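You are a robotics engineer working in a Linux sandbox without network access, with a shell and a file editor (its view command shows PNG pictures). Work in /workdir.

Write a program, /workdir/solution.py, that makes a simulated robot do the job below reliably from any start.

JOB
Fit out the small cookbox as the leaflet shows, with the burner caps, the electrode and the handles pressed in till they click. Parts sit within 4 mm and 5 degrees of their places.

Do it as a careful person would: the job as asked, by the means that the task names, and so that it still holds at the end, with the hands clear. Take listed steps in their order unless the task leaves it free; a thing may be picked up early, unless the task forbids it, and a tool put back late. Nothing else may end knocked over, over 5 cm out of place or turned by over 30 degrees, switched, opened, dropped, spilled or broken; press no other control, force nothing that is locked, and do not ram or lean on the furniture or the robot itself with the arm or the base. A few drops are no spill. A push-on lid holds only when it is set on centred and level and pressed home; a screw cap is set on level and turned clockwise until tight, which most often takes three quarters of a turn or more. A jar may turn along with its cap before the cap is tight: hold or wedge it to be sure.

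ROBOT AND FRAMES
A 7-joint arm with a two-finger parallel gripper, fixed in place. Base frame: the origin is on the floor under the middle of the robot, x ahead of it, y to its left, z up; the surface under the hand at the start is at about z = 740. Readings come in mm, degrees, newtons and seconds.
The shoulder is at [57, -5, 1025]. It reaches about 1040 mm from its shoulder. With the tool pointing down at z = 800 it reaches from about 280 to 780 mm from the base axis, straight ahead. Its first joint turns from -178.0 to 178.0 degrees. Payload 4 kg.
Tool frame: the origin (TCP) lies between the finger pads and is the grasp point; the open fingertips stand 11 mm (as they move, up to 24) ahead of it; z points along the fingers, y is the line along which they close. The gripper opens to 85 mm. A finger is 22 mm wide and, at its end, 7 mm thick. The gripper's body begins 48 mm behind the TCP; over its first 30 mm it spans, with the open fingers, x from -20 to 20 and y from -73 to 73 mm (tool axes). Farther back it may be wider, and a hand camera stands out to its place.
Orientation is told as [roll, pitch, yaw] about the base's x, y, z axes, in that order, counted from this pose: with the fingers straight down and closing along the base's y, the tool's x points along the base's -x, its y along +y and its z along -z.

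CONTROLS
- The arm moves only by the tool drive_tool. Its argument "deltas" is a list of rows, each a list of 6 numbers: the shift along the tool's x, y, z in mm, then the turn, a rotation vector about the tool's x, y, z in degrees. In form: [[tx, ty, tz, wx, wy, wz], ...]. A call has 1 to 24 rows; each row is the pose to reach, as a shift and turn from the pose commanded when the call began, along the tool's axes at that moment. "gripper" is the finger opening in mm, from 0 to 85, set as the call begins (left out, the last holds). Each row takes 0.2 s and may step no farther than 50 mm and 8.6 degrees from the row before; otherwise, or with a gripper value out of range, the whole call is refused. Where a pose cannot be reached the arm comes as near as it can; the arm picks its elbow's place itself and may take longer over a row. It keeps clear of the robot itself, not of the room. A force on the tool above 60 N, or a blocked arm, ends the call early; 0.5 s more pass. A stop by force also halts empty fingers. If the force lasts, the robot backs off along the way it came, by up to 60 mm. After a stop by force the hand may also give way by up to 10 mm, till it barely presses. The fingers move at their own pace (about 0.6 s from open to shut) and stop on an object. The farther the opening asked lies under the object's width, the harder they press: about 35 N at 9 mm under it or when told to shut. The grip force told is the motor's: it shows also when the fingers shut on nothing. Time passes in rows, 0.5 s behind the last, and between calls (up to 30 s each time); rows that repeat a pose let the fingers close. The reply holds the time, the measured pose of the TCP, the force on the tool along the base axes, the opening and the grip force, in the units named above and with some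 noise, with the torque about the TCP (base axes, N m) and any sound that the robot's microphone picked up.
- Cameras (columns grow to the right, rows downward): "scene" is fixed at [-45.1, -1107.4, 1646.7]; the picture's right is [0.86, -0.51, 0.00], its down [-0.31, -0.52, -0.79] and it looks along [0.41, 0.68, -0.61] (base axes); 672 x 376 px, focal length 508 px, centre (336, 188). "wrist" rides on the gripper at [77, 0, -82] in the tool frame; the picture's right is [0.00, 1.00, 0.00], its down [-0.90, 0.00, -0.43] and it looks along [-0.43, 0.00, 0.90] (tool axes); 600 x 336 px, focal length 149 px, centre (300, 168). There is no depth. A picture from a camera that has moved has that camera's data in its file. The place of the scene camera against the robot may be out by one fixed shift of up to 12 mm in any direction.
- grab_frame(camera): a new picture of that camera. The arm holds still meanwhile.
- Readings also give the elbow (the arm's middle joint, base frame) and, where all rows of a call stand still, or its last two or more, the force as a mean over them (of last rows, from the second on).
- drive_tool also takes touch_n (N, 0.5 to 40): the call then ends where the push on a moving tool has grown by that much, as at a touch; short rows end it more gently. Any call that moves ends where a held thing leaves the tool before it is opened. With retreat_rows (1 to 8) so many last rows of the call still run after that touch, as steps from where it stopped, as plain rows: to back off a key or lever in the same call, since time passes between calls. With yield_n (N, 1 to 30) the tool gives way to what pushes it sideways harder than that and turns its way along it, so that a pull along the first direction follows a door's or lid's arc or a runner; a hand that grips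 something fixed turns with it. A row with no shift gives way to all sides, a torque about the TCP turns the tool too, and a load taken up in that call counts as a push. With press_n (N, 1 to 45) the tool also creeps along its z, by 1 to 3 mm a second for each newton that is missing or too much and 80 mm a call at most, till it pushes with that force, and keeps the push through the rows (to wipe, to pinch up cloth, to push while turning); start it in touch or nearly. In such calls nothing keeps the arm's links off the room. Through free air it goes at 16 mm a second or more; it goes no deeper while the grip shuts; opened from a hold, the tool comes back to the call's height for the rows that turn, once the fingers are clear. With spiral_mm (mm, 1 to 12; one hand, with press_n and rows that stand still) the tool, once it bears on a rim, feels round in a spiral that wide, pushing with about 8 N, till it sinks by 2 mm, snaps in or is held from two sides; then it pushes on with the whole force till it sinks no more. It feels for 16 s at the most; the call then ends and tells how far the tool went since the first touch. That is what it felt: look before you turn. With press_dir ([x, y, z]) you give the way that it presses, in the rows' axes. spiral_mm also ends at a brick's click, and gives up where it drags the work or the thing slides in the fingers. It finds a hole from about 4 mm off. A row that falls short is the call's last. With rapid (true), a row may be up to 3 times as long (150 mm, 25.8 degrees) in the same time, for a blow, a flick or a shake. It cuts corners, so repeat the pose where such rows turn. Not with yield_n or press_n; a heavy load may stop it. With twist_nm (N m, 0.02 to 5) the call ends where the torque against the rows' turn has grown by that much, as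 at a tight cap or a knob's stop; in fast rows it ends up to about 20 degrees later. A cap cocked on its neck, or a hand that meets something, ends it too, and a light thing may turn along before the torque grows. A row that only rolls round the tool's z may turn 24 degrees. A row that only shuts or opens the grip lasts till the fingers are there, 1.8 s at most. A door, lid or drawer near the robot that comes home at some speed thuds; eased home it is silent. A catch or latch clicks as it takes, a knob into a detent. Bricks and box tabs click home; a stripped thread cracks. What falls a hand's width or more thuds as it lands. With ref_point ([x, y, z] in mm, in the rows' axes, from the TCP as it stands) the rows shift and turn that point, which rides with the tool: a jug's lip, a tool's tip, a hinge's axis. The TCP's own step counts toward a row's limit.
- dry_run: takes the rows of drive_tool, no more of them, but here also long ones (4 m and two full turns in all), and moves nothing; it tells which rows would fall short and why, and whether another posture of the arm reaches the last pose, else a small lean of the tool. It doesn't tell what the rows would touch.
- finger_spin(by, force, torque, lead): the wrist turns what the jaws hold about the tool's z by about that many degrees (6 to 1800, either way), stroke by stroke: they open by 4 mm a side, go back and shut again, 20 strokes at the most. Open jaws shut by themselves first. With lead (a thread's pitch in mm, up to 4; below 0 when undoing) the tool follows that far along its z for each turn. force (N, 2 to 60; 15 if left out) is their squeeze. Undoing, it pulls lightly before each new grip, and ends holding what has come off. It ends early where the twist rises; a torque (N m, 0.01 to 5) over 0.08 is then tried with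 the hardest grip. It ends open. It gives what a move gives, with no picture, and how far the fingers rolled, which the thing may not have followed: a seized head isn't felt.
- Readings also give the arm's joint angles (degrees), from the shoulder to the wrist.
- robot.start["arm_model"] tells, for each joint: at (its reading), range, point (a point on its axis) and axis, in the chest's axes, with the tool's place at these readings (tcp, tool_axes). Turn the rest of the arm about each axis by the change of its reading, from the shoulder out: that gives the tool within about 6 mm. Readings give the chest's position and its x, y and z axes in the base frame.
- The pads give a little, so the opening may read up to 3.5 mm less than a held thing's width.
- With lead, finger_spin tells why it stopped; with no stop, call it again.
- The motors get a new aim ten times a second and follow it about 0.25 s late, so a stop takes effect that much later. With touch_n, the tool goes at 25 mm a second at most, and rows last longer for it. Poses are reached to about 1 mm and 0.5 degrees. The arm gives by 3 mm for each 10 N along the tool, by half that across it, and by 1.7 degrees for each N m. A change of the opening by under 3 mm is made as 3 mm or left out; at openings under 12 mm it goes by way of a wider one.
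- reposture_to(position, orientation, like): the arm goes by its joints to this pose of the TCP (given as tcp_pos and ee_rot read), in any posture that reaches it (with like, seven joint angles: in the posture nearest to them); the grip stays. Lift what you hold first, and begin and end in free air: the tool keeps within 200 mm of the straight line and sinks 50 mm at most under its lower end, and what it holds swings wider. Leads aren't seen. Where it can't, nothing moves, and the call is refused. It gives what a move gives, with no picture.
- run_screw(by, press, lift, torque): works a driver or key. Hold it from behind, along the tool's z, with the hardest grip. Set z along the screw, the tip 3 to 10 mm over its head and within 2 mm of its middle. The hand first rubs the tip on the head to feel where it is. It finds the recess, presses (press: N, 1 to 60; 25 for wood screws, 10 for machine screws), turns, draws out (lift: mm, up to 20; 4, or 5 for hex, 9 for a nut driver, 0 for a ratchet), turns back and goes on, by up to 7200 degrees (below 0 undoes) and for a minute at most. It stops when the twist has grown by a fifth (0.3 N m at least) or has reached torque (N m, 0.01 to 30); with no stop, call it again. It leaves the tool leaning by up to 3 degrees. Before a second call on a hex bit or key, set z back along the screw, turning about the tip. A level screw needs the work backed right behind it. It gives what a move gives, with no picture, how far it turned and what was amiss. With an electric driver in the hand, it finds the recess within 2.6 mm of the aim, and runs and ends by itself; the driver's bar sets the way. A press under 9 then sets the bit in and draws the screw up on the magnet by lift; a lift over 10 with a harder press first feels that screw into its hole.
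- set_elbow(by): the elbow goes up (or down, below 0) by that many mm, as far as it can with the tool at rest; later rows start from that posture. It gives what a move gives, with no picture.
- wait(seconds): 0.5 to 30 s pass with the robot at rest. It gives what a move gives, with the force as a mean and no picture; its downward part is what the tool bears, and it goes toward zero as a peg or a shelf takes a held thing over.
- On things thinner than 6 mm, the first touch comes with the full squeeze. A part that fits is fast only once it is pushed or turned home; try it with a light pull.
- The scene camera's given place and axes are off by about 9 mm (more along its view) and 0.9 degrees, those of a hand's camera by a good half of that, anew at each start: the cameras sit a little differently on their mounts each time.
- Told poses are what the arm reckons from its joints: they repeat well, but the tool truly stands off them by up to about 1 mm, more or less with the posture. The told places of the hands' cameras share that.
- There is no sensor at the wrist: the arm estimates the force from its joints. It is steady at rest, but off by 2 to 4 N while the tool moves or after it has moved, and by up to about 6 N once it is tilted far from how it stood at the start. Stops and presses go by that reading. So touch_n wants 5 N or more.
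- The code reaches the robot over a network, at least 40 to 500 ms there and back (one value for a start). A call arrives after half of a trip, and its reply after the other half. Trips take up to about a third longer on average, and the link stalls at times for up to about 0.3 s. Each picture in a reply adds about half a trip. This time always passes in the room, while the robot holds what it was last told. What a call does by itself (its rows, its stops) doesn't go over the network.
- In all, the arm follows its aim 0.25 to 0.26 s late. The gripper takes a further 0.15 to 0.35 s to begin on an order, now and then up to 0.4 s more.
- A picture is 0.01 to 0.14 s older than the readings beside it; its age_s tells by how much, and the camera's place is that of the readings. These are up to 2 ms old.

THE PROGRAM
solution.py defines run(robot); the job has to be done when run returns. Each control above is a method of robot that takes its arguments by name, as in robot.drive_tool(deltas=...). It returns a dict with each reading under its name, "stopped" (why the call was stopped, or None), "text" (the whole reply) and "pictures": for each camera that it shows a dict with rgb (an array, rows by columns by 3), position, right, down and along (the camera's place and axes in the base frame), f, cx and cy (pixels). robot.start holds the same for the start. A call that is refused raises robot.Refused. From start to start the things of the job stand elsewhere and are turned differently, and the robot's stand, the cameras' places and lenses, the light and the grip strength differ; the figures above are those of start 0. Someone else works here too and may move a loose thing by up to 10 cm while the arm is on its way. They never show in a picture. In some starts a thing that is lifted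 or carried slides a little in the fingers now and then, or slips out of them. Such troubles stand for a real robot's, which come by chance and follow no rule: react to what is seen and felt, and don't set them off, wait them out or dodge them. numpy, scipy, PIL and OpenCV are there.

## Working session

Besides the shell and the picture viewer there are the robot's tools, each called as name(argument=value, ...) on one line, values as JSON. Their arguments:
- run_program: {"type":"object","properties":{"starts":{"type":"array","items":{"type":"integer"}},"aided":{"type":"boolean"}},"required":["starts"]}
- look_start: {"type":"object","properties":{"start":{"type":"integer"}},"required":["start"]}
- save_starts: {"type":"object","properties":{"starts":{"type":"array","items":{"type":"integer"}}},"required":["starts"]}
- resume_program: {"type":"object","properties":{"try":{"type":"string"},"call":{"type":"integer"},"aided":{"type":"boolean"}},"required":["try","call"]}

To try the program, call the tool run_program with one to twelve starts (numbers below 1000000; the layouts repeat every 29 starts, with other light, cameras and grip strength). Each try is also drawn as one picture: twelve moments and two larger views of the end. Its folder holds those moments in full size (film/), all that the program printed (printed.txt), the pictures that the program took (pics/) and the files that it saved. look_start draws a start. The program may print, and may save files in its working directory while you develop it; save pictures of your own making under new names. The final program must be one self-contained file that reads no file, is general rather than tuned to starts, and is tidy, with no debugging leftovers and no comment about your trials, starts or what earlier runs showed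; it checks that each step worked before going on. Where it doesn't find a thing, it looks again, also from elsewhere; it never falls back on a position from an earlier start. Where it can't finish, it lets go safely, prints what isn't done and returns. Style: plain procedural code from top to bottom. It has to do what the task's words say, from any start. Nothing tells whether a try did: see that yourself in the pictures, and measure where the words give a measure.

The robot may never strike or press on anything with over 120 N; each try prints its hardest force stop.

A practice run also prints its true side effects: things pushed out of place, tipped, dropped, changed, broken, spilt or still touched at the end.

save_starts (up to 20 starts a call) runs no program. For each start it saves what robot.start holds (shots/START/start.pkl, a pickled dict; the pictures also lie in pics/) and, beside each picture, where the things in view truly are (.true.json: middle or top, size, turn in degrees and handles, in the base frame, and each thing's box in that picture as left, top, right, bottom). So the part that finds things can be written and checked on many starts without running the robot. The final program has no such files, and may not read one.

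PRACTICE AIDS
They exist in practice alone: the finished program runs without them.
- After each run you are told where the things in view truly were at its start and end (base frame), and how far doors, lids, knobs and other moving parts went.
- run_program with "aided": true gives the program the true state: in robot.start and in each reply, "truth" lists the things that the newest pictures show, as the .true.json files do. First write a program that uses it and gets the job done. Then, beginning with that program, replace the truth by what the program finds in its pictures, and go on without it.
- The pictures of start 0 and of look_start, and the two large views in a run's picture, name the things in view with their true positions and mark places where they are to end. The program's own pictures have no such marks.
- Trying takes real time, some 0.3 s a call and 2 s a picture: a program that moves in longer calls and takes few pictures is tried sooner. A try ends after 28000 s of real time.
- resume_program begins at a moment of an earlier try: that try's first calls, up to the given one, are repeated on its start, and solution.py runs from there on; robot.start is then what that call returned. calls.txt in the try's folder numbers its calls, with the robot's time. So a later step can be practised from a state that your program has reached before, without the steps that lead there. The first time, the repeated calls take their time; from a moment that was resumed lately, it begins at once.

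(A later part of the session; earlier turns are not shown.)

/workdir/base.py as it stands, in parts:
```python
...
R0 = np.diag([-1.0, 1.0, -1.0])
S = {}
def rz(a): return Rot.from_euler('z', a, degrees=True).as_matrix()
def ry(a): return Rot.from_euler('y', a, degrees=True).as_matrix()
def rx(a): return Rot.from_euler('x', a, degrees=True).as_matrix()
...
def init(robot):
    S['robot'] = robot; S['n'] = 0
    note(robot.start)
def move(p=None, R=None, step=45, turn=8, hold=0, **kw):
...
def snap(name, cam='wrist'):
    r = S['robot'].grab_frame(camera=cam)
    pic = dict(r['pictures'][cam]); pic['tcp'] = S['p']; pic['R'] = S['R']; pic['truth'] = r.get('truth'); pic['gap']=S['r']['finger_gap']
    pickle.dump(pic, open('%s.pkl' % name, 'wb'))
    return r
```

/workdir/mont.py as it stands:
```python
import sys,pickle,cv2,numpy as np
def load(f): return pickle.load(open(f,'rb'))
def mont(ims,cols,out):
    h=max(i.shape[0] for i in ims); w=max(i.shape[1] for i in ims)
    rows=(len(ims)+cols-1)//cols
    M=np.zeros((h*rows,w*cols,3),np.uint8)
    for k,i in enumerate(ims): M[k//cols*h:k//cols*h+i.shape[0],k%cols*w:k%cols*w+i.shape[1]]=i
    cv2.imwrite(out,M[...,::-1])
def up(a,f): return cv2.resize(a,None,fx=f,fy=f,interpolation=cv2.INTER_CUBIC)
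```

View /workdir/v/a.png

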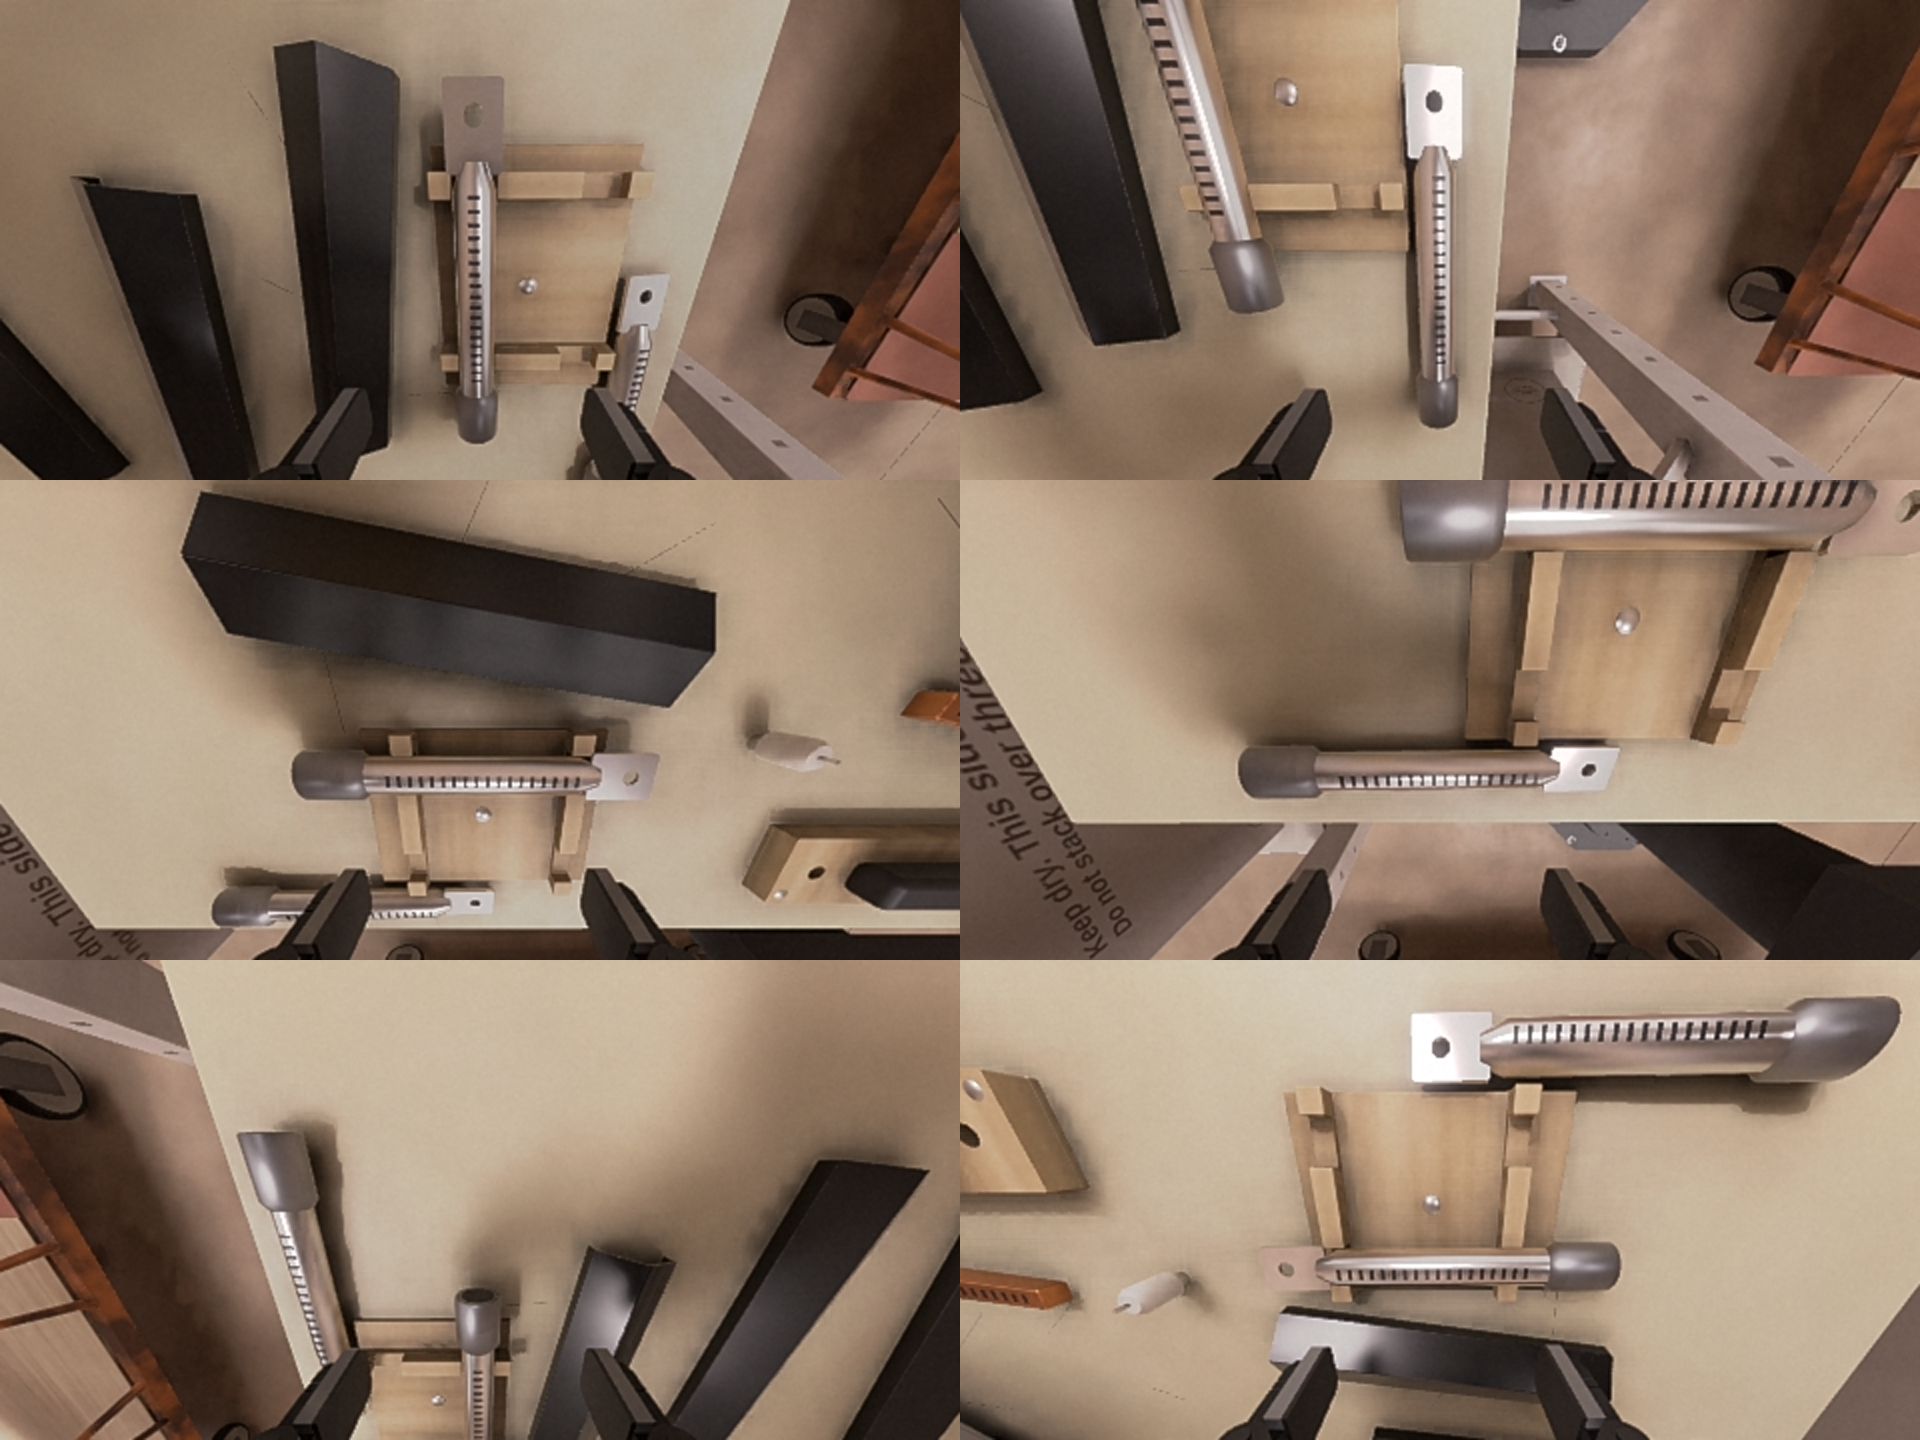

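View /workdir/v/b.png

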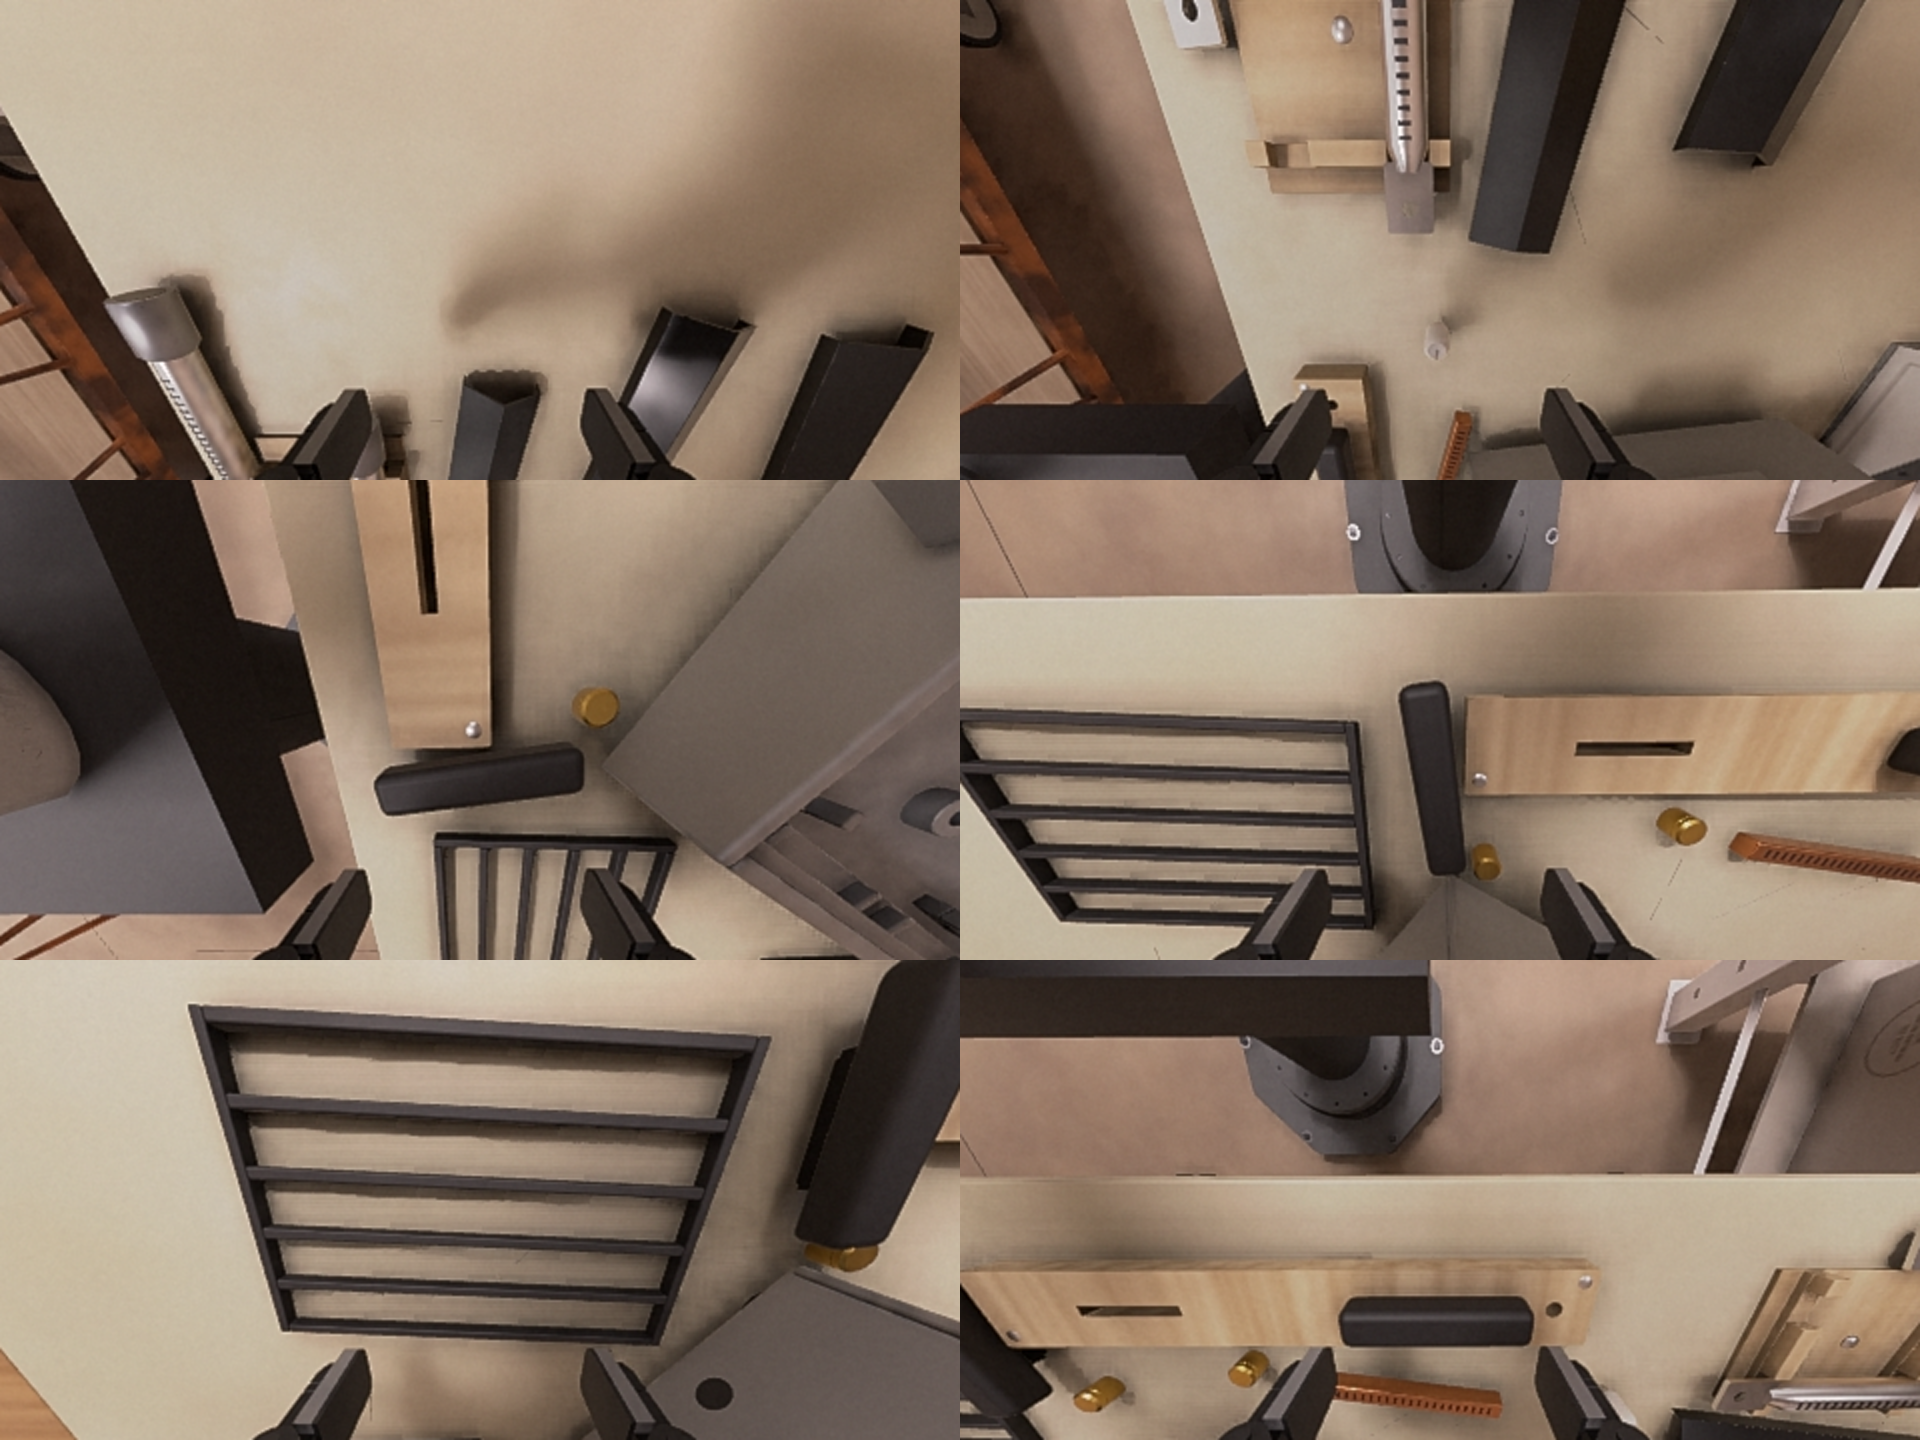

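```bash
cd /workdir && cat > cal0.py <<'E'
from mont import *
from scipy.optimize import least_squares
from scipy.spatial.transform import Rotation as Rot
P=[load('runs/006_start27/b%d.pkl'%k) for k in range(50)]
def cam(p,m):
    A=np.array([p['right'],p['down'],p['along']]).T
    u,_,vt=np.linalg.svd(A); A=u@vt
    return p['position']+A@m[:3], A@Rot.from_rotvec(np.radians(m[3:6])).as_matrix()
def proj(p,m,X):
    c,A=cam(p,m); q=(np.asarray(X,float)-c)@A
    n=q[...,:2]/q[...,2:]
    if len(m)>6: n=n*(1+m[6]+m[7]*(n**2).sum(-1,keepdims=True))
    return n*p['f']+[p['cx']-.5,p['cy']-.5]
if __name__=='__main__':
    for k in (0,1,9,14,20): 
        p=P[k]; print(p['R'].T@(p['position']-p['tcp']), p['R'].T@p['along'])
    X=np.array([481,141,762.]); m=np.zeros(6)
    for it in range(2):
        obs=[]
        for k in range(27):
            p=P[k]; u=proj(p,m,X); g=p['rgb'].astype(np.float32).mean(2)
            d=np.linalg.norm(X-p['position']); s=3*148/d
            D=cv2.GaussianBlur(g,(0,0),s*.6)-cv2.GaussianBlur(g,(0,0),s*1.2)
            x,y=u.round().astype(int); w=12 if it==0 else 4
            if not(w<x<600-w and w<y<200): continue
            sub=up(D[y-w:y+w+1,x-w:x+w+1],10); j=np.unravel_index(sub.argmin(),sub.shape)
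            mk=(sub<sub.min()*.4).astype(np.uint8); n,lab=cv2.connectedComponents(mk); yy,xx=np.nonzero(lab==lab[j])
            obs.append((k,np.array([x-w+(xx.mean()+.5)/10-.5,y-w+(yy.mean()+.5)/10-.5])))
        f=lambda v:np.concatenate([proj(P[k],v[3:],v[:3])-u for k,u in obs]+[v[3:6]/30,v[6:9]/3])
        r=least_squares(f,np.r_[X,m],loss='soft_l1',f_scale=.5); X=r.x[:3]; m=r.x[3:]
        print(r.x.round(2)); 
    print([(k,(proj(P[k],m,X)-u).round(1).tolist()) for k,u in obs])
    r=least_squares(f,np.r_[X,m,0,0],loss='soft_l1',f_scale=.5); print(r.x.round(3),r.cost)
    np.save('m27.npy',m)
E
python3 cal0.py
```

```text
[ 76.85833659   0.1        -81.23426676] [-0.42862384  0.          0.90344947]
[ 76.75816221   0.2        -81.33409208] [-4.28924011e-01  2.00000000e-04  9.03349989e-01]
[ 76.92009195   0.35375488 -81.36973831] [-0.42907115 -0.00136055  0.90320699]
[ 77.33114414   0.13822283 -81.27044383] [-4.31664082e-01 -6.36725117e-04  9.02015557e-01]
[ 76.86770255   0.09396131 -80.9970214 ] [-4.32296187e-01 -8.74459687e-04  9.01692332e-01]
[ 4.7682e+02  1.4158e+02  7.6551e+02  1.2500e+00  6.8000e-01 -1.2700e+00
 -1.8000e-01  2.0000e-02  2.4000e-01]
[ 4.7697e+02  1.4159e+02  7.7045e+02  2.2700e+00  2.9500e+00 -5.5000e+00
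 -1.3000e-01 -1.8000e-01  8.0000e-02]
[(0, [-0.1, 0.4]), (1, [-0.1, -0.1]), (2, [-0.0, -0.1]), (3, [0.1, 0.3]), (4, [0.2, 0.3]), (5, [0.2, -0.1]), (6, [-0.1, 0.2]), (7, [0.4, -0.0]), (8, [0.2, -0.2]), (9, [-0.2, -0.2]), (10, [-0.2, -0.1]), (11, [-0.1, -0.2]), (13, [0.1, 0.0]), (14, [-0.2, -0.0]), (15, [-0.1, 0.0]), (16, [-0.1, 0.1]), (17, [0.1, -0.1]), (18, [-0.0, 0.1]), (19, [-0.6, 0.4]), (20, [-0.1, -1.2]), (21, [2.8, 1.4]), (22, [0.7, 2.0]), (23, [-0.8, 0.0]), (24, [1.1, -0.9]), (25, [-1.7, -0.7])]
[ 4.76975e+02  1.41582e+02  7.70641e+02  2.16900e+00  3.27000e+00
 -6.82200e+00 -7.00000e-02 -1.62000e-01  1.02000e-01  5.00000e-03
  4.00000e-03] 5.3043995924375595
```

```bash
cd /workdir && sed -i 's/for k in range(27):/for k in range(19):/' cal0.py && python3 cal0.py | tail -4 && cat > ortho0.py <<'E'
from cal0 import *
m=np.load('m27.npy')
def ortho(p,x0,x1,y0,y1,z,s,m=m,gain=1.5):
    xs=np.arange(x0,x1,1/s); ys=np.arange(y0,y1,1/s)
    G=np.stack(np.broadcast_arrays(xs[:,None],ys[None,:],z),-1)
    u=proj(p,m,G).astype(np.float32)
    return np.clip(cv2.remap(p['rgb'],u[...,0],u[...,1],cv2.INTER_CUBIC)*gain,0,255).astype(np.uint8)
def sweep(ks,x,y,w,h,zs):
    out=[]
    for z in zs:
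        A=[]
        for k in ks:
            u=proj(P[k],m,[x,y,z])
            if not(15<u[0]<585 and 10<u[1]<190): continue
            a=ortho(P[k],x-w,x+w,y-h,y+h,z,2,gain=1).astype(np.float32).mean(2); a=cv2.GaussianBlur(a,(0,0),1.2)-cv2.GaussianBlur(a,(0,0),5); a-=a.mean(); A.append(a.ravel()/np.linalg.norm(a))
        A=np.array(A); n=len(A); out.append(((A@A.T).sum()-n)/(n*n-n))
    return np.array(out)
if __name__=='__main__':
    ims=[]
    for z in (746,762,770,778,786,795):
        A=np.array([ortho(P[k],400,640,-35,150,z,3.4) for k in (1,2,3,4,5,9,10,11,14,15)]).astype(float)
        A[A.sum(-1)==0]=np.nan
        ims.append(np.nan_to_num(np.nanmedian(A,0)).astype(np.uint8))
    mont(ims,3,'v/a.png')
E
python3 ortho0.py 2>/dev/null
```

```text
[(0, [-0.2, 0.2]), (1, [-0.1, -0.2]), (2, [-0.1, -0.1]), (3, [-0.0, 0.3]), (4, [0.2, 0.3]), (5, [0.2, -0.2]), (6, [-0.2, 0.2]), (7, [0.1, -0.0]), (8, [0.2, -0.2]), (9, [-0.1, -0.1]), (10, [-0.2, 0.0]), (11, [-0.1, -0.0]), (13, [0.1, -0.1]), (14, [-0.1, -0.0]), (15, [0.0, 0.1]), (16, [0.0, 0.0]), (17, [0.2, -0.1]), (18, [0.1, 0.1])]
[ 4.76911e+02  1.41509e+02  7.62232e+02  2.02700e+00 -5.54000e-01
 -5.05000e-01 -1.35000e-01 -1.36000e-01  1.28000e-01  1.30000e-02
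  3.00000e-03] 0.2989760136651817
```

View /workdir/v/a.png

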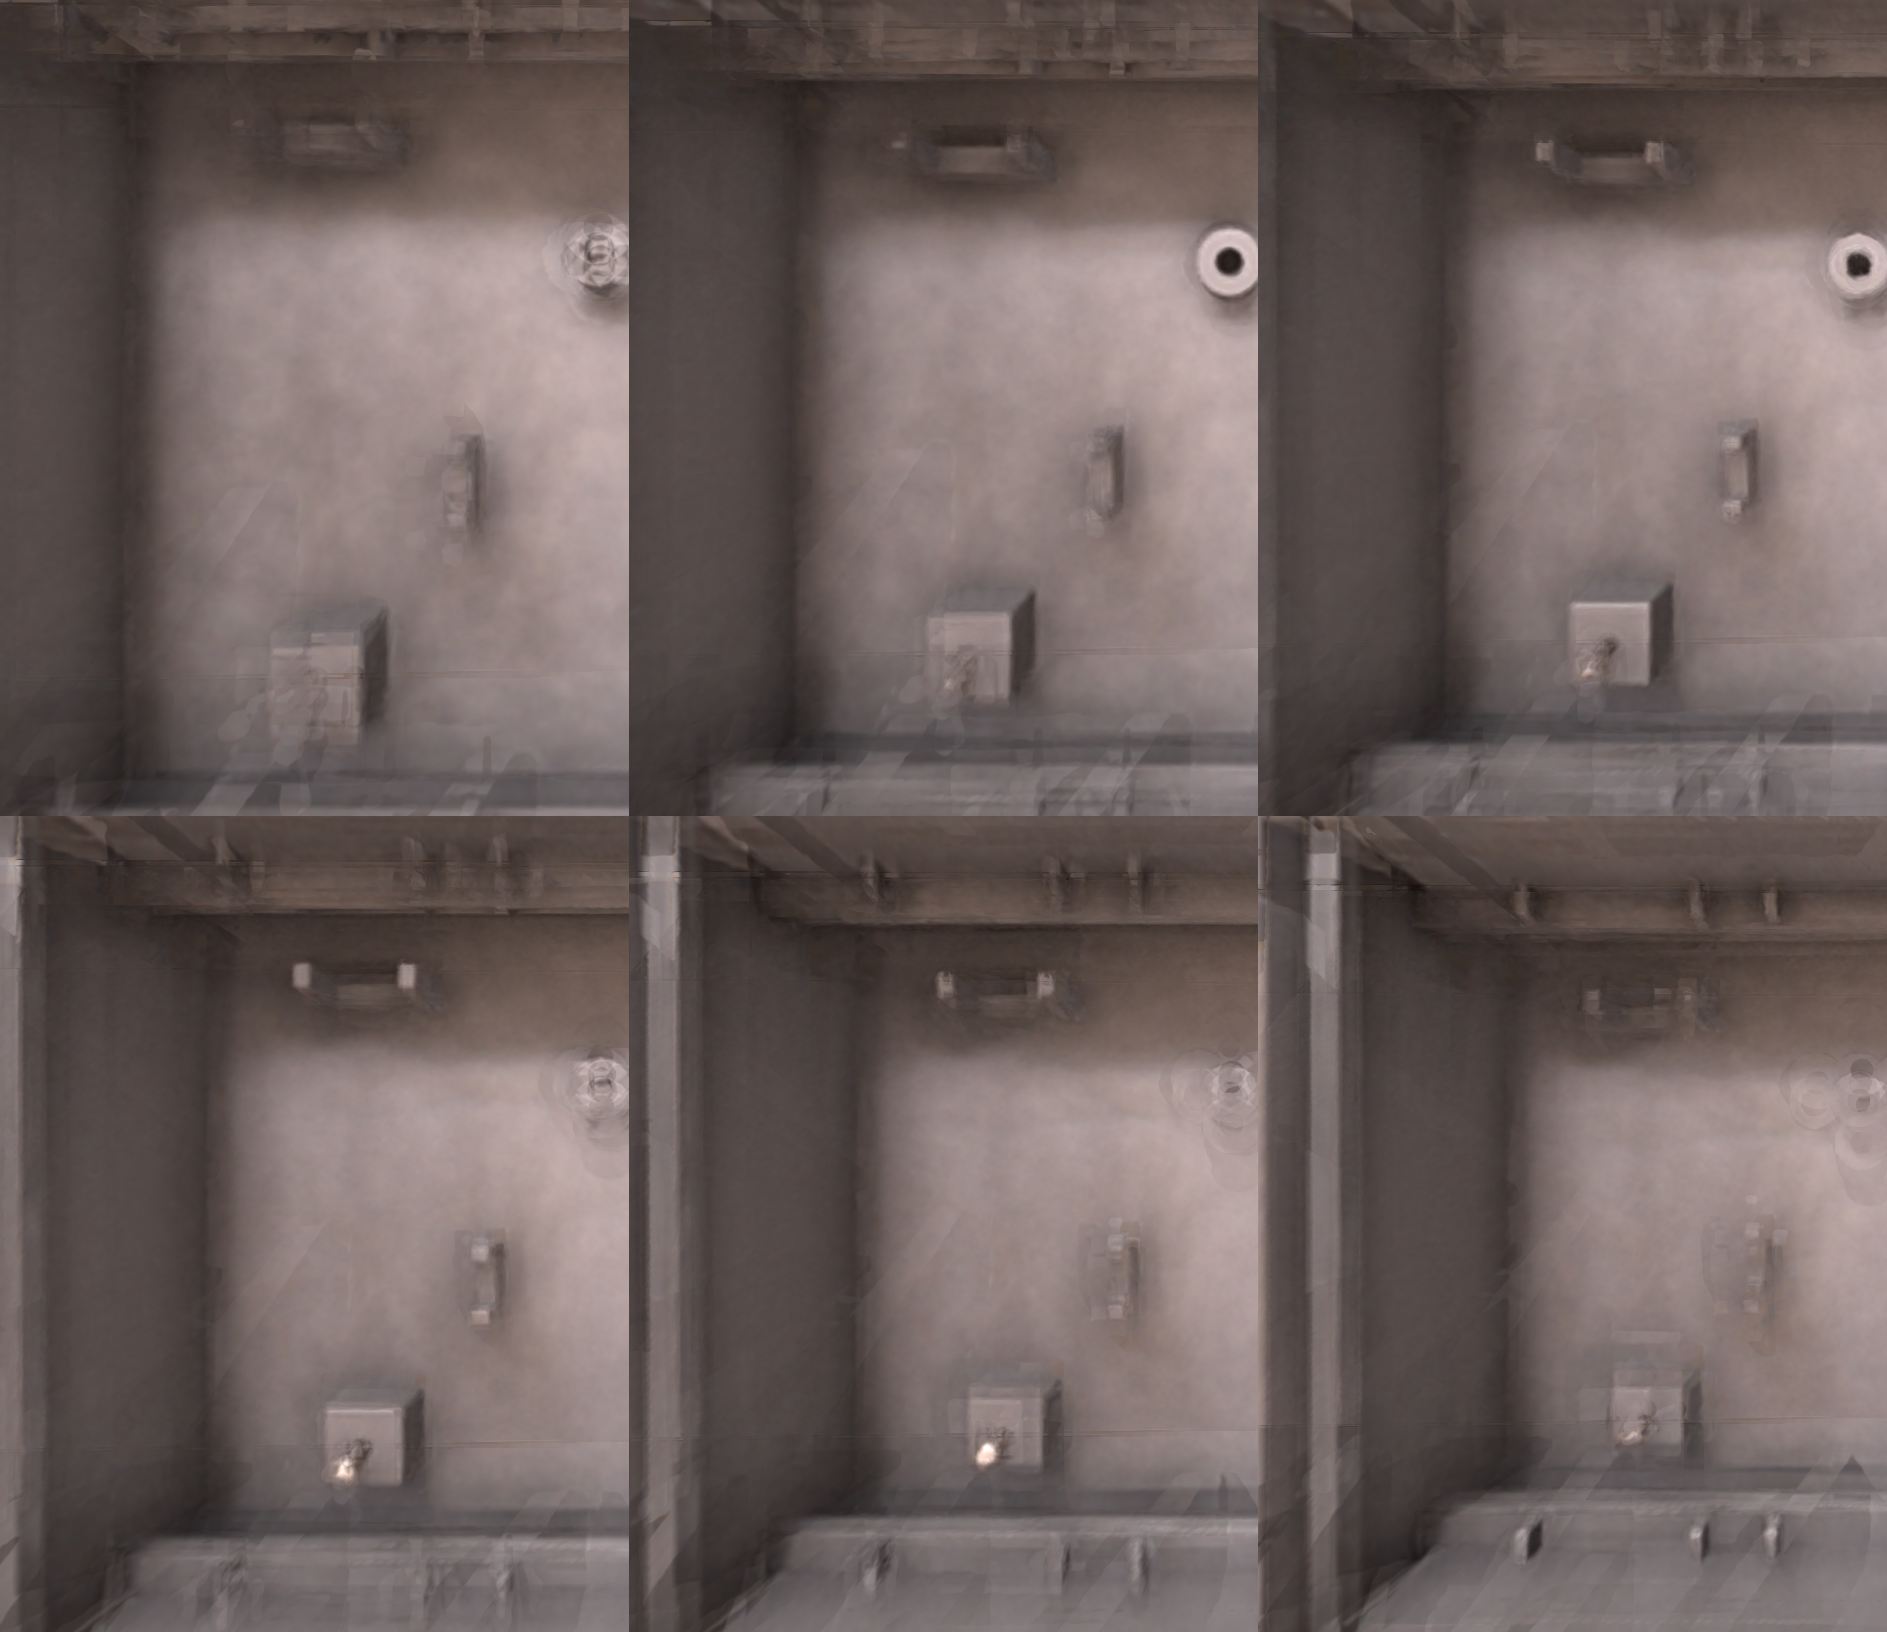

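```bash
cd /workdir && cat > exp.py <<'E'
def run(robot):
    init(robot)
    t=time.time()
    k=[0]
    def shot(p,yaw,pitch=0,roll=0,**kw):
        R=rz(yaw)@ry(pitch)@rx(roll)@R0
        r=move(p,R,hold=2,**kw); print(k[0],p,yaw,r['tcp_pos'],r['ee_rot'],r['stopped'],r['ft_force'])
        snap('b%d'%k[0]); k[0]+=1
    shot([519,141,950],-60)
    shot([400,141,900],-20,-20)
    shot([560,141,865],0)
    shot([560,60,865],-20,10)
    shot([560,220,865],-20,-15)
    shot([519,230,865],-90)
    shot([519,290,865],-90,-25)
    shot([519,100,865],-90,-30)
    shot([470,30,865],-100,0,15)
    shot([519,-70,865],-90)
    shot([560,120,865],-135)
    shot([470,-10,865],-180)
    shot([470,70,865],-180,15)
    shot([519,141,950],-180)
    shot([519,141,865],-180)
    shot([470,141,865],-180,-30)
    shot([519,213,865],-180,0,-20)
    shot([470,295,865],-180)
    shot([519,141,880],-225)
    shot([519,350,865],-270)
    shot([560,200,865],-270,-30)
    shot([519,60,865],-270)
    shot([519,-10,865],-270,-25)
    move([519,141,950],rz(-180)@R0)
    T=robot.start['truth']
    seen=set()
    for th in T:
        n=th['name']
        if n in seen or 'box' in n: continue
        c=np.array(th['centre']); az=np.degrees(np.arctan2(c[1],c[0]-60))
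        if np.hypot(c[0]-60,c[1])>640 or np.hypot(c[0]-60,c[1])<225: continue
        seen.add(n); print(n,c)
        move([c[0]+60,c[1]*1.05,930],rz(az-180)@R0)
        for a,pi in ((-110,0),(-40,-20),(30,0),(110,-20),(150,0)):
            R=rz(az-180+a)@R0
            shot(list(c[:2]-R[:2,0]*(45 if pi==0 else -20))+[865],az-180+a,pi)
        move([c[0]+60,c[1]*1.05,930],rz(az-180)@R0)
    print(time.time()-t)
E
cat base.py exp.py > solution.py
cat > dimfit.py <<'E'
from mont import *
from scipy.spatial import ConvexHull
from scipy.optimize import least_squares
from scipy.spatial.transform import Rotation as Rot
def cam(p,m):
    A=np.array([p['right'],p['down'],p['along']]).T
    u,_,vt=np.linalg.svd(A); A=u@vt
    return p['position']+A@m[:3], A@Rot.from_rotvec(np.radians(m[3:6])).as_matrix()
def proj(p,m,X):
    c,A=cam(p,m); q=(np.asarray(X,float)-c)@A
    n=q[...,:2]/np.maximum(q[...,2:],1)
    if len(m)>6: n=n*(1+m[6]/100+m[7]/100*np.minimum((n**2).sum(-1,keepdims=True),9))
    return n*p['f']+[p['cx']-.5,p['cy']-.5]
def blk(x0,x1,y0,y1,z0,z1): return np.array([[x,y,z] for x in(x0,x1) for y in(y0,y1) for z in(z0,z1)],float)
def ring(x,y,r,z,n=20):
    a=np.arange(n)*2*np.pi/n; return np.c_[x+r*np.cos(a),y+r*np.sin(a),np.full(n,z)]
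def cyl(x,y,r,z0,z1,r1=None): return np.r_[ring(x,y,r,z0),ring(x,y,r if r1 is None else r1,z1)]
def build(sol,marks,step=2.5):
    rows=[];planes=[];o=0
    for si,V in enumerate(sol):
        h=ConvexHull(V); eq=h.equations
        planes.append(np.unique(eq.round(5),axis=0))
        for i,tri in enumerate(h.simplices):
            for k,j in enumerate(h.neighbors[i]):
                c=eq[i,:3]@eq[j,:3]
                if j>i and c<.9999:
                    a,b=np.delete(tri,k); n=max(1,int(np.linalg.norm(V[a]-V[b])/step))
                    for t in (np.arange(n)+.5)/n: rows.append([o+a,o+b,t,c<.8,si,*eq[i,:3],*eq[j,:3]])
        o+=len(V)
    for mi,(V,nn) in enumerate(marks):
        for a in range(len(V)):
            b=(a+1)%len(V); n=max(1,int(np.linalg.norm(V[a]-V[b])/step))
            for t in (np.arange(n)+.5)/n: rows.append([o+a,o+b,t,1,len(sol)+mi,*nn,*nn])
        o+=len(V)
    return np.array(rows),planes
def pts(rows,sol,marks):
    V=np.concatenate(sol+[m[0] for m in marks]); a=V[rows[:,0].astype(int)]; b=V[rows[:,1].astype(int)]
    return a+(b-a)*rows[:,2:3],(b-a)/np.linalg.norm(b-a,axis=1,keepdims=True)
def visible(rows,planes,X,c):
    d=c-X; f1=(d*rows[:,5:8]).sum(1)>0; f2=(d*rows[:,8:11]).sum(1)>0
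    ok=(f1!=f2)|(f1&f2&(rows[:,3]>0)); d=d/np.linalg.norm(d,axis=1,keepdims=True)
    for P in planes:
        i=np.nonzero(ok)[0]
        s=X[i]@P[:,:3].T+P[:,3]+.05; r=d[i]@P[:,:3].T; r=np.where(abs(r)<1e-9,1e-9,r); t=-s/r
        lo=np.where(r<0,t,.3).max(1); hi=np.where(r>0,t,1e9).min(1)
        ok[i[lo<hi]]=False
    return ok
def free(u): return (u[:,0]>4)&(u[:,0]<595)&(u[:,1]>4)&((u[:,1]<188)|((u[:,1]<235)&((abs(u[:,0]-298)>120)|(abs(u[:,0]-298)<42))))
def search(img,u,n,r):
    s=np.arange(-r-1,r+1.01,.5); t=np.c_[-n[:,1],n[:,0]]
    pr=0
    for k in(-.7,.7):
        G=(u[:,None]+k*t[:,None]+s[None,:,None]*n[:,None]).astype(np.float32)
        pr=pr+cv2.remap(img,G[...,0],G[...,1],cv2.INTER_CUBIC)/2
    g=np.linalg.norm(pr[:,2:]-pr[:,:-2],axis=2); s=s[1:-1]
    pk=(g[:,1:-1]>g[:,:-2])&(g[:,1:-1]>=g[:,2:])
    sc=pk*g[:,1:-1]*np.exp(-.5*(s[1:-1]/r*1.5)**2); j=sc.argmax(1)+1; i=np.arange(len(u))
    a,b,c=g[i,j-1],g[i,j],g[i,j+1]
    return s[j]+.25*(a-c)/np.minimum(a-2*b+c,-1e-6)*(sc.max(1)>0), b*(sc.max(1)>0)
def fit(P,m,shape,par,pose,freepose,freem,rs=(4,3,2,1.5,1.5),fixed=()):
    names=[k for k in par if k not in fixed]; v0=np.r_[[par[k] for k in names],pose,m].astype(float); N=len(names)
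    sig=np.r_[np.full(N,3.),freepose,freem]; v=v0.copy()
    def un(v): return {**par,**dict(zip(names,v[:N]))},v[N:N+3],Rot.from_euler('xyz',v[N+3:N+6],degrees=True).as_matrix(),v[N+6:]
    for p in P: p['img']=cv2.GaussianBlur(p['rgb'].astype(np.float32),(0,0),.5)
    for r in rs:
        q,t,R,m=un(v); sm=shape(q); rows,pl=build(*sm); X,T=pts(rows,*sm); ob=[]
        for p in P:
            c,A=cam(p,m); W=X@R.T+t; u=proj(p,m,W); ok=visible(rows,pl,X,(c-t)@R)&free(u)&((W-c)@A[:,2]>20)
            i=np.nonzero(ok)[0]
            if not len(i): continue
            d=proj(p,m,W[i]+.1*T[i]@R.T)-u[i]; n=np.c_[d[:,1],-d[:,0]]/np.linalg.norm(d,axis=1,keepdims=True)
            s,g=search(p['img'],u[i],n,r); ob.append((p,i,n,u[i]+s[:,None]*n,np.clip((g-5)/25,0,1)))
        def f(v):
            q,t,R,m=un(v); W=pts(rows,*shape(q))[0]@R.T+t
            return np.concatenate([((proj(p,m,W[i])-u)*n).sum(1) for p,i,n,u,w in ob])
        w0=np.concatenate([o[4] for o in ob])
        e=f(v); J=np.array([(f(v+.01*d)-e)/.01 if s_>1e-4 else 0*e for d,s_ in zip(np.eye(len(v)),sig)]).T; dv=0*v
        for it in range(8):
            w=w0/(1+((e+J@dv)/(r*.25))**2); H=J.T@(J*w[:,None])+np.diag(1/sig**2)
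            dv=-np.linalg.solve(H,J.T@(w*e)+(v-v0)/sig**2)
        v=v+dv
    q,t,R,m=un(v); sd=np.sqrt(np.diag(np.linalg.inv(H)))
    print(' '.join('%s=%.1f(%.1f)'%(k,q[k],s) for k,s in zip(names,sd))); print('pose',v[N:N+6].round(2),'m',m.round(2),'med',np.median(abs(f(v))[w0>.5]).round(3))
    W=pts(rows,*shape(q))[0]@R.T+t
    return q,v[N:N+6],m,[(p,proj(p,m,W[i])) for p,i,n,u,w in ob]
def draw(p,u,f=3,crop=True,gain=1.3):
    a=np.clip(up(p['rgb'],f)*gain,0,255).astype(np.uint8)
    for x,y in ((u+.5)*f).astype(int): a[y,x]=(0,255,0)
    if crop:
        x0,y0=np.maximum((u.min(0)-8)*f,0).astype(int); x1,y1=((u.max(0)+8)*f).astype(int); a=a[y0:y1,x0:x1]
    return a
E
```

```text
(no output)
```

run_program(starts=[2], aided=true)

```text
start 2: the program ran to its end; ended at 230 s after 131 calls; force stops 0; side effects: none; picture: runs/007_start2/film.png
truly, at the start (base frame, mm): short burner middle [299.0, 469.0, 759.0], turned 180.0 degrees; small grate middle [325.0, -176.0, 745.0], turned 2.0 degrees; short burner middle [353.0, 469.0, 759.0], turned 180.0 degrees; small grate middle [643.0, -278.0, 745.0], turned -147.0 degrees; short heat tent middle [420.0, 448.0, 752.0], turned -2.0 degrees; short heat tent middle [491.0, 432.0, 752.0], turned 2.0 degrees; short heat tent middle [648.0, 433.0, 752.0], turned -166.0 degrees; crossover tube middle [368.0, 260.0, 747.0], turned -69.0 degrees; burner cap middle [356.0, 158.0, 749.0], turned -123.0 degrees; burner cap middle [323.0, 344.0, 749.0], turned -157.0 degrees; carry handle middle [254.0, 0.0, 757.0], turned -171.0 degrees; carry handle middle [255.0, 133.0, 757.0], turned 177.0 degrees; spark electrode middle [249.0, 411.0, 760.0], turned -22.0 degrees; small cookbox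 middle [519.0, 141.0, 786.0], turned -90.0 degrees
truly, at the end (base frame, mm): short burner middle [299.0, 469.0, 759.0], turned 180.0 degrees; small grate middle [325.0, -176.0, 745.0], turned 2.0 degrees; short burner middle [353.0, 469.0, 759.0], turned 180.0 degrees; small grate middle [643.0, -278.0, 745.0], turned -147.0 degrees; short heat tent middle [420.0, 448.0, 752.0], turned -2.0 degrees; short heat tent middle [491.0, 432.0, 752.0], turned 2.0 degrees; short heat tent middle [648.0, 433.0, 752.0], turned -166.0 degrees; crossover tube middle [368.0, 260.0, 747.0], turned -69.0 degrees; burner cap middle [356.0, 158.0, 749.0], turned -123.0 degrees; burner cap middle [323.0, 344.0, 749.0], turned -157.0 degrees; carry handle middle [254.0, 0.0, 757.0], turned -171.0 degrees; carry handle middle [255.0, 133.0, 757.0], turned 177.0 degrees; spark electrode middle [249.0, 411.0, 760.0], turned -22.0 degrees; small cookbox middle [519.0, 141.0, 786.0], turned -90.0 degrees
49 [412.1, 267.1, 865.4] [0.1, 0.3, 10.1] None [0.1, -0.4, -0.5]
burner cap [356. 158. 749.]
43 [np.float64(349.66521676042146), np.float64(202.55188572111797), 865] -261.9074233807091 [350.0, 202.2, 864.6] [0.1, 0.3, 98.3] None [-0.3, -1.9, -0.7]
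44 [np.float64(375.569645211453), np.float64(153.8733807665532), 865] -191.90742338070908 [375.5, 153.5, 865.1] [-0.2, -20.2, 167.8] None [0.3, 1.0, -0.5]
45 [np.float64(332.2153253693371), np.float64(119.79935533641478), 865] -121.90742338070908 [332.0, 120.3, 865.2] [0.4, -0.2, -121.9] None [-1.1, 1.6, -0.5]
46 [np.float64(341.1154997205566), np.float64(171.35857969363693), 865] -41.907423380709076 [340.5, 171.3, 865.2] [0.0, -20.0, -41.5] None [-0.3, -1.1, 0.4]
47 [np.float64(400.97506603493866), np.float64(156.5021898808913), 865] -1.9074233807090764 [401.4, 156.1, 864.4] [0.3, 0.1, -2.2] None [-0.7, -0.6, -1.4]
carry handle [255. 133. 757.]
48 [np.float64(243.88809384398195), np.float64(176.60648508627872), 865] -255.70400674927797 [243.7, 176.7, 865.5] [0.6, 0.1, 104.4] None [0.3, 0.7, 2.3]
49 [np.float64(274.9009724400398), np.float64(131.0122133060169), 865] -185.70400674927797 [274.7, 131.1, 865.0] [-0.4, -19.8, 174.4] None [1.0, -0.6, -1.0]
50 [np.float64(235.48250564783635), np.float64(92.45289881861761), 865] -115.70400674927797 [235.9, 92.3, 865.0] [-0.2, -0.3, -115.6] None [-0.1, -1.1, -0.8]
51 [np.float64(238.75914565390312), np.float64(144.67195999431397), 865] -35.704006749277966 [238.8, 144.5, 865.0] [0.1, -20.1, -35.7] None [-0.1, -1.0, 0.8]
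52 [np.float64(299.87356684897696), np.float64(136.37090466349818), 865] 4.295993250722034 [299.5, 136.4, 865.4] [0.3, 0.0, 4.0] None [-1.6, -0.6, 1.5]
spark electrode [249. 411. 760.]
53 [np.float64(217.011552294935), np.float64(442.65026403397485), 865] -224.69552629003957 [217.0, 444.0, 864.3] [0.1, -0.1, 135.3] None [1.7, -0.7, 1.3]
54 [np.float64(267.08098356777947), np.float64(419.5485690745112), 865] -154.69552629003957 [266.5, 418.9, 865.4] [-0.1, -19.9, -154.9] None [1.6, 0.5, 0.7]
55 [np.float64(253.16017504412054), np.float64(366.1927132756035), 865] -84.69552629003957 [253.3, 366.8, 865.0] [0.2, 0.0, -84.6] None [-1.5, -0.5, -1.5]
56 [np.float64(229.0671243676384), np.float64(412.637213799357), 865] -4.695526290039567 [229.2, 411.8, 864.2] [-0.3, -20.1, -4.6] None [1.5, 1.1, 0.3]
57 [np.float64(285.7241610559203), np.float64(437.0064606345967), 865] 35.30447370996043 [285.9, 437.7, 865.7] [0.4, 0.0, 35.4] None [-0.4, 1.2, 0.8]
185.2296257019043
```

```bash
cd /workdir && grep -n "^[a-z]" runs/007_start2/printed.txt; cat > fitbox.py <<'E'
from dimfit import *
P=[load('runs/007_start2/b%d.pkl'%k) for k in range(23)]
UP=(0,0,1)
def rect(x0,x1,y0,y1,z): return np.array([[x0,y0,z],[x1,y0,z],[x1,y1,z],[x0,y1,z]],float)
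def shape(q):
    class Q: pass
    o=Q(); o.__dict__=q; S=[];M=[]
    S.append(blk(-o.X,o.X,-o.Y,o.Y,0,o.fl))
    for s in(1,-1):
        S.append(blk(s*o.Xi,s*o.X,-o.Y,o.Y,0,o.H)); S.append(blk(-o.X,o.X,s*o.Yi,s*o.Y,0,o.H))
        S.append(blk(-o.bx,o.bx,s*o.Y,s*o.by,o.bz0,o.bz)); M.append((rect(-o.sx,o.sx,s*o.sy0,s*o.sy1,o.bz),UP))
        S.append(blk(s*o.lx,s*o.Xi,-o.Yi,o.Yi,o.lz-4,o.lz))
        S.append(blk(-o.Xi,o.Xi,s*o.gy,s*o.Yi,o.gz0,o.gz))
        S.append(blk(s*o.gx,s*o.Xi,-o.Yi,o.Yi,o.gz0,o.gz))
        S.append(blk(o.p0,o.p1,s*o.py-o.pw,s*o.py+o.pw,o.fl,o.pz)); S.append(cyl(o.px,s*o.ppy,o.pr,o.pz,o.ph))
        for t in(1,-1):
            S.append(blk(o.cx-o.cw,o.cx+o.cw,s*o.cy+t*o.c0,s*o.cy+t*o.c1,o.fl,o.cz))
            S.append(blk(o.fx+t*o.f0,o.fx+t*o.f1,s*o.fy-o.fw,s*o.fy+o.fw,o.fl,o.fz))
            for y in(o.r1,o.r2,o.r3): S.append(blk(s*o.rx,s*o.Xi,t*y-o.rw,t*y+o.rw,o.lz,o.rz))
        S.append(blk(o.cx-o.cw,o.cx+o.cw,s*o.cy-o.c0,s*o.cy+o.c0,o.fl,o.cb)); S.append(blk(o.fx-o.f0,o.fx+o.f0,s*o.fy-o.fw,s*o.fy+o.fw,o.fl,o.fb))
    S.append(cyl(o.ex,o.ey,o.er,o.fl,o.ez)); M.append((ring(o.ex,o.ey,o.eh,o.ez),UP))
    return S,M
par=dict(X=109,Y=141,Xi=105,Yi=137,H=92,fl=4,bx=40,by=166,bz=72,bz0=62,sx=27,sy0=150,sy1=157,lx=90,lz=52,gy=129,gx=100,gz=82,gz0=78,p0=58,p1=82,py=72,pw=12,pz=31,px=70,ppy=72,pr=3,ph=48,cx=-72,cw=3.5,cy=72,c0=13,c1=18,cz=38,fx=18.5,f0=7.5,f1=11.5,fy=35,fw=2.5,fz=37,r1=25.5,r2=47,r3=98,rx=95,rw=1.5,rz=60,cb=20,fb=26,ex=-42,ey=0,er=10,ez=24,eh=4)
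pose=[519,141,740,0,0,0]; m=np.zeros(8)
_,pose,m,O=fit(P,m,shape,par,pose,[5,5,1e-5,1e-5,1e-5,1],[5,5,5,1,1,1,1e-5,1e-5],rs=(8,6,4,3),fixed=par)
q,pose,m,O=fit(P,m,shape,par,pose,[5,5,1e-5,1e-5,1e-5,1],[5,5,5,1,1,1,1,1],rs=(4,3,3,2,2,1.5,1.5))
pickle.dump((q,pose,m),open('box.pkl','wb'))
mont([draw(*O[k],crop=False)[:700,150:1650] for k in (3,10,13)],1,'v/a.png')
E
time python3 fitbox.py
```

```text
24:short burner [299. 469. 759.]
30:small grate [ 325. -176.  745.]
36:short heat tent [420. 448. 752.]
42:crossover tube [368. 260. 747.]
48:burner cap [356. 158. 749.]
54:carry handle [255. 133. 757.]
60:spark electrode [249. 411. 760.]

pose [ 5.2074e+02  1.4148e+02  7.4000e+02  0.0000e+00  0.0000e+00 -5.0000e-01] m [-1.89 -1.71 -3.08  0.05  0.44  0.52  0.    0.  ] med 1.216
X=108.7(0.0) Y=139.7(0.0) Xi=108.7(0.0) Yi=139.6(0.0) H=90.7(0.1) fl=14.2(0.1) bx=36.0(0.1) by=166.2(0.1) bz=77.5(0.1) bz0=67.8(0.1) sx=25.2(0.1) sy0=152.0(0.1) sy1=158.4(0.1) lx=87.8(0.0) lz=52.1(0.1) gy=128.6(0.0) gx=104.3(0.0) gz=87.4(0.1) gz0=80.4(0.1) p0=57.3(0.1) p1=80.1(0.1) py=72.1(0.1) pw=11.6(0.1) pz=34.8(0.1) px=68.7(0.1) ppy=72.1(0.1) pr=1.8(0.0) ph=49.4(0.1) cx=-72.2(0.1) cw=3.8(0.1) cy=72.1(0.1) c0=13.1(0.1) c1=17.7(0.1) cz=41.5(0.1) fx=20.0(0.0) f0=11.8(0.1) f1=11.7(0.1) fy=36.1(0.0) fw=2.8(0.0) fz=37.6(0.3) r1=24.7(0.1) r2=46.9(0.2) r3=97.6(0.2) rx=99.3(0.1) rw=-0.1(0.1) rz=58.8(0.4) cb=24.9(0.2) fb=29.5(0.2) ex=-42.1(0.1) ey=-0.0(0.1) er=9.7(0.1) ez=26.0(0.1) eh=3.8(0.1)
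pose [5.1978e+02 1.4197e+02 7.4000e+02 0.0000e+00 0.0000e+00 1.2000e-01] m [-0.94 -3.35 -6.79 -0.65  0.22 -0.14  0.05  0.04] med 0.316
real	0m14.854s
user	0m16.317s
sys	0m0.488s
```

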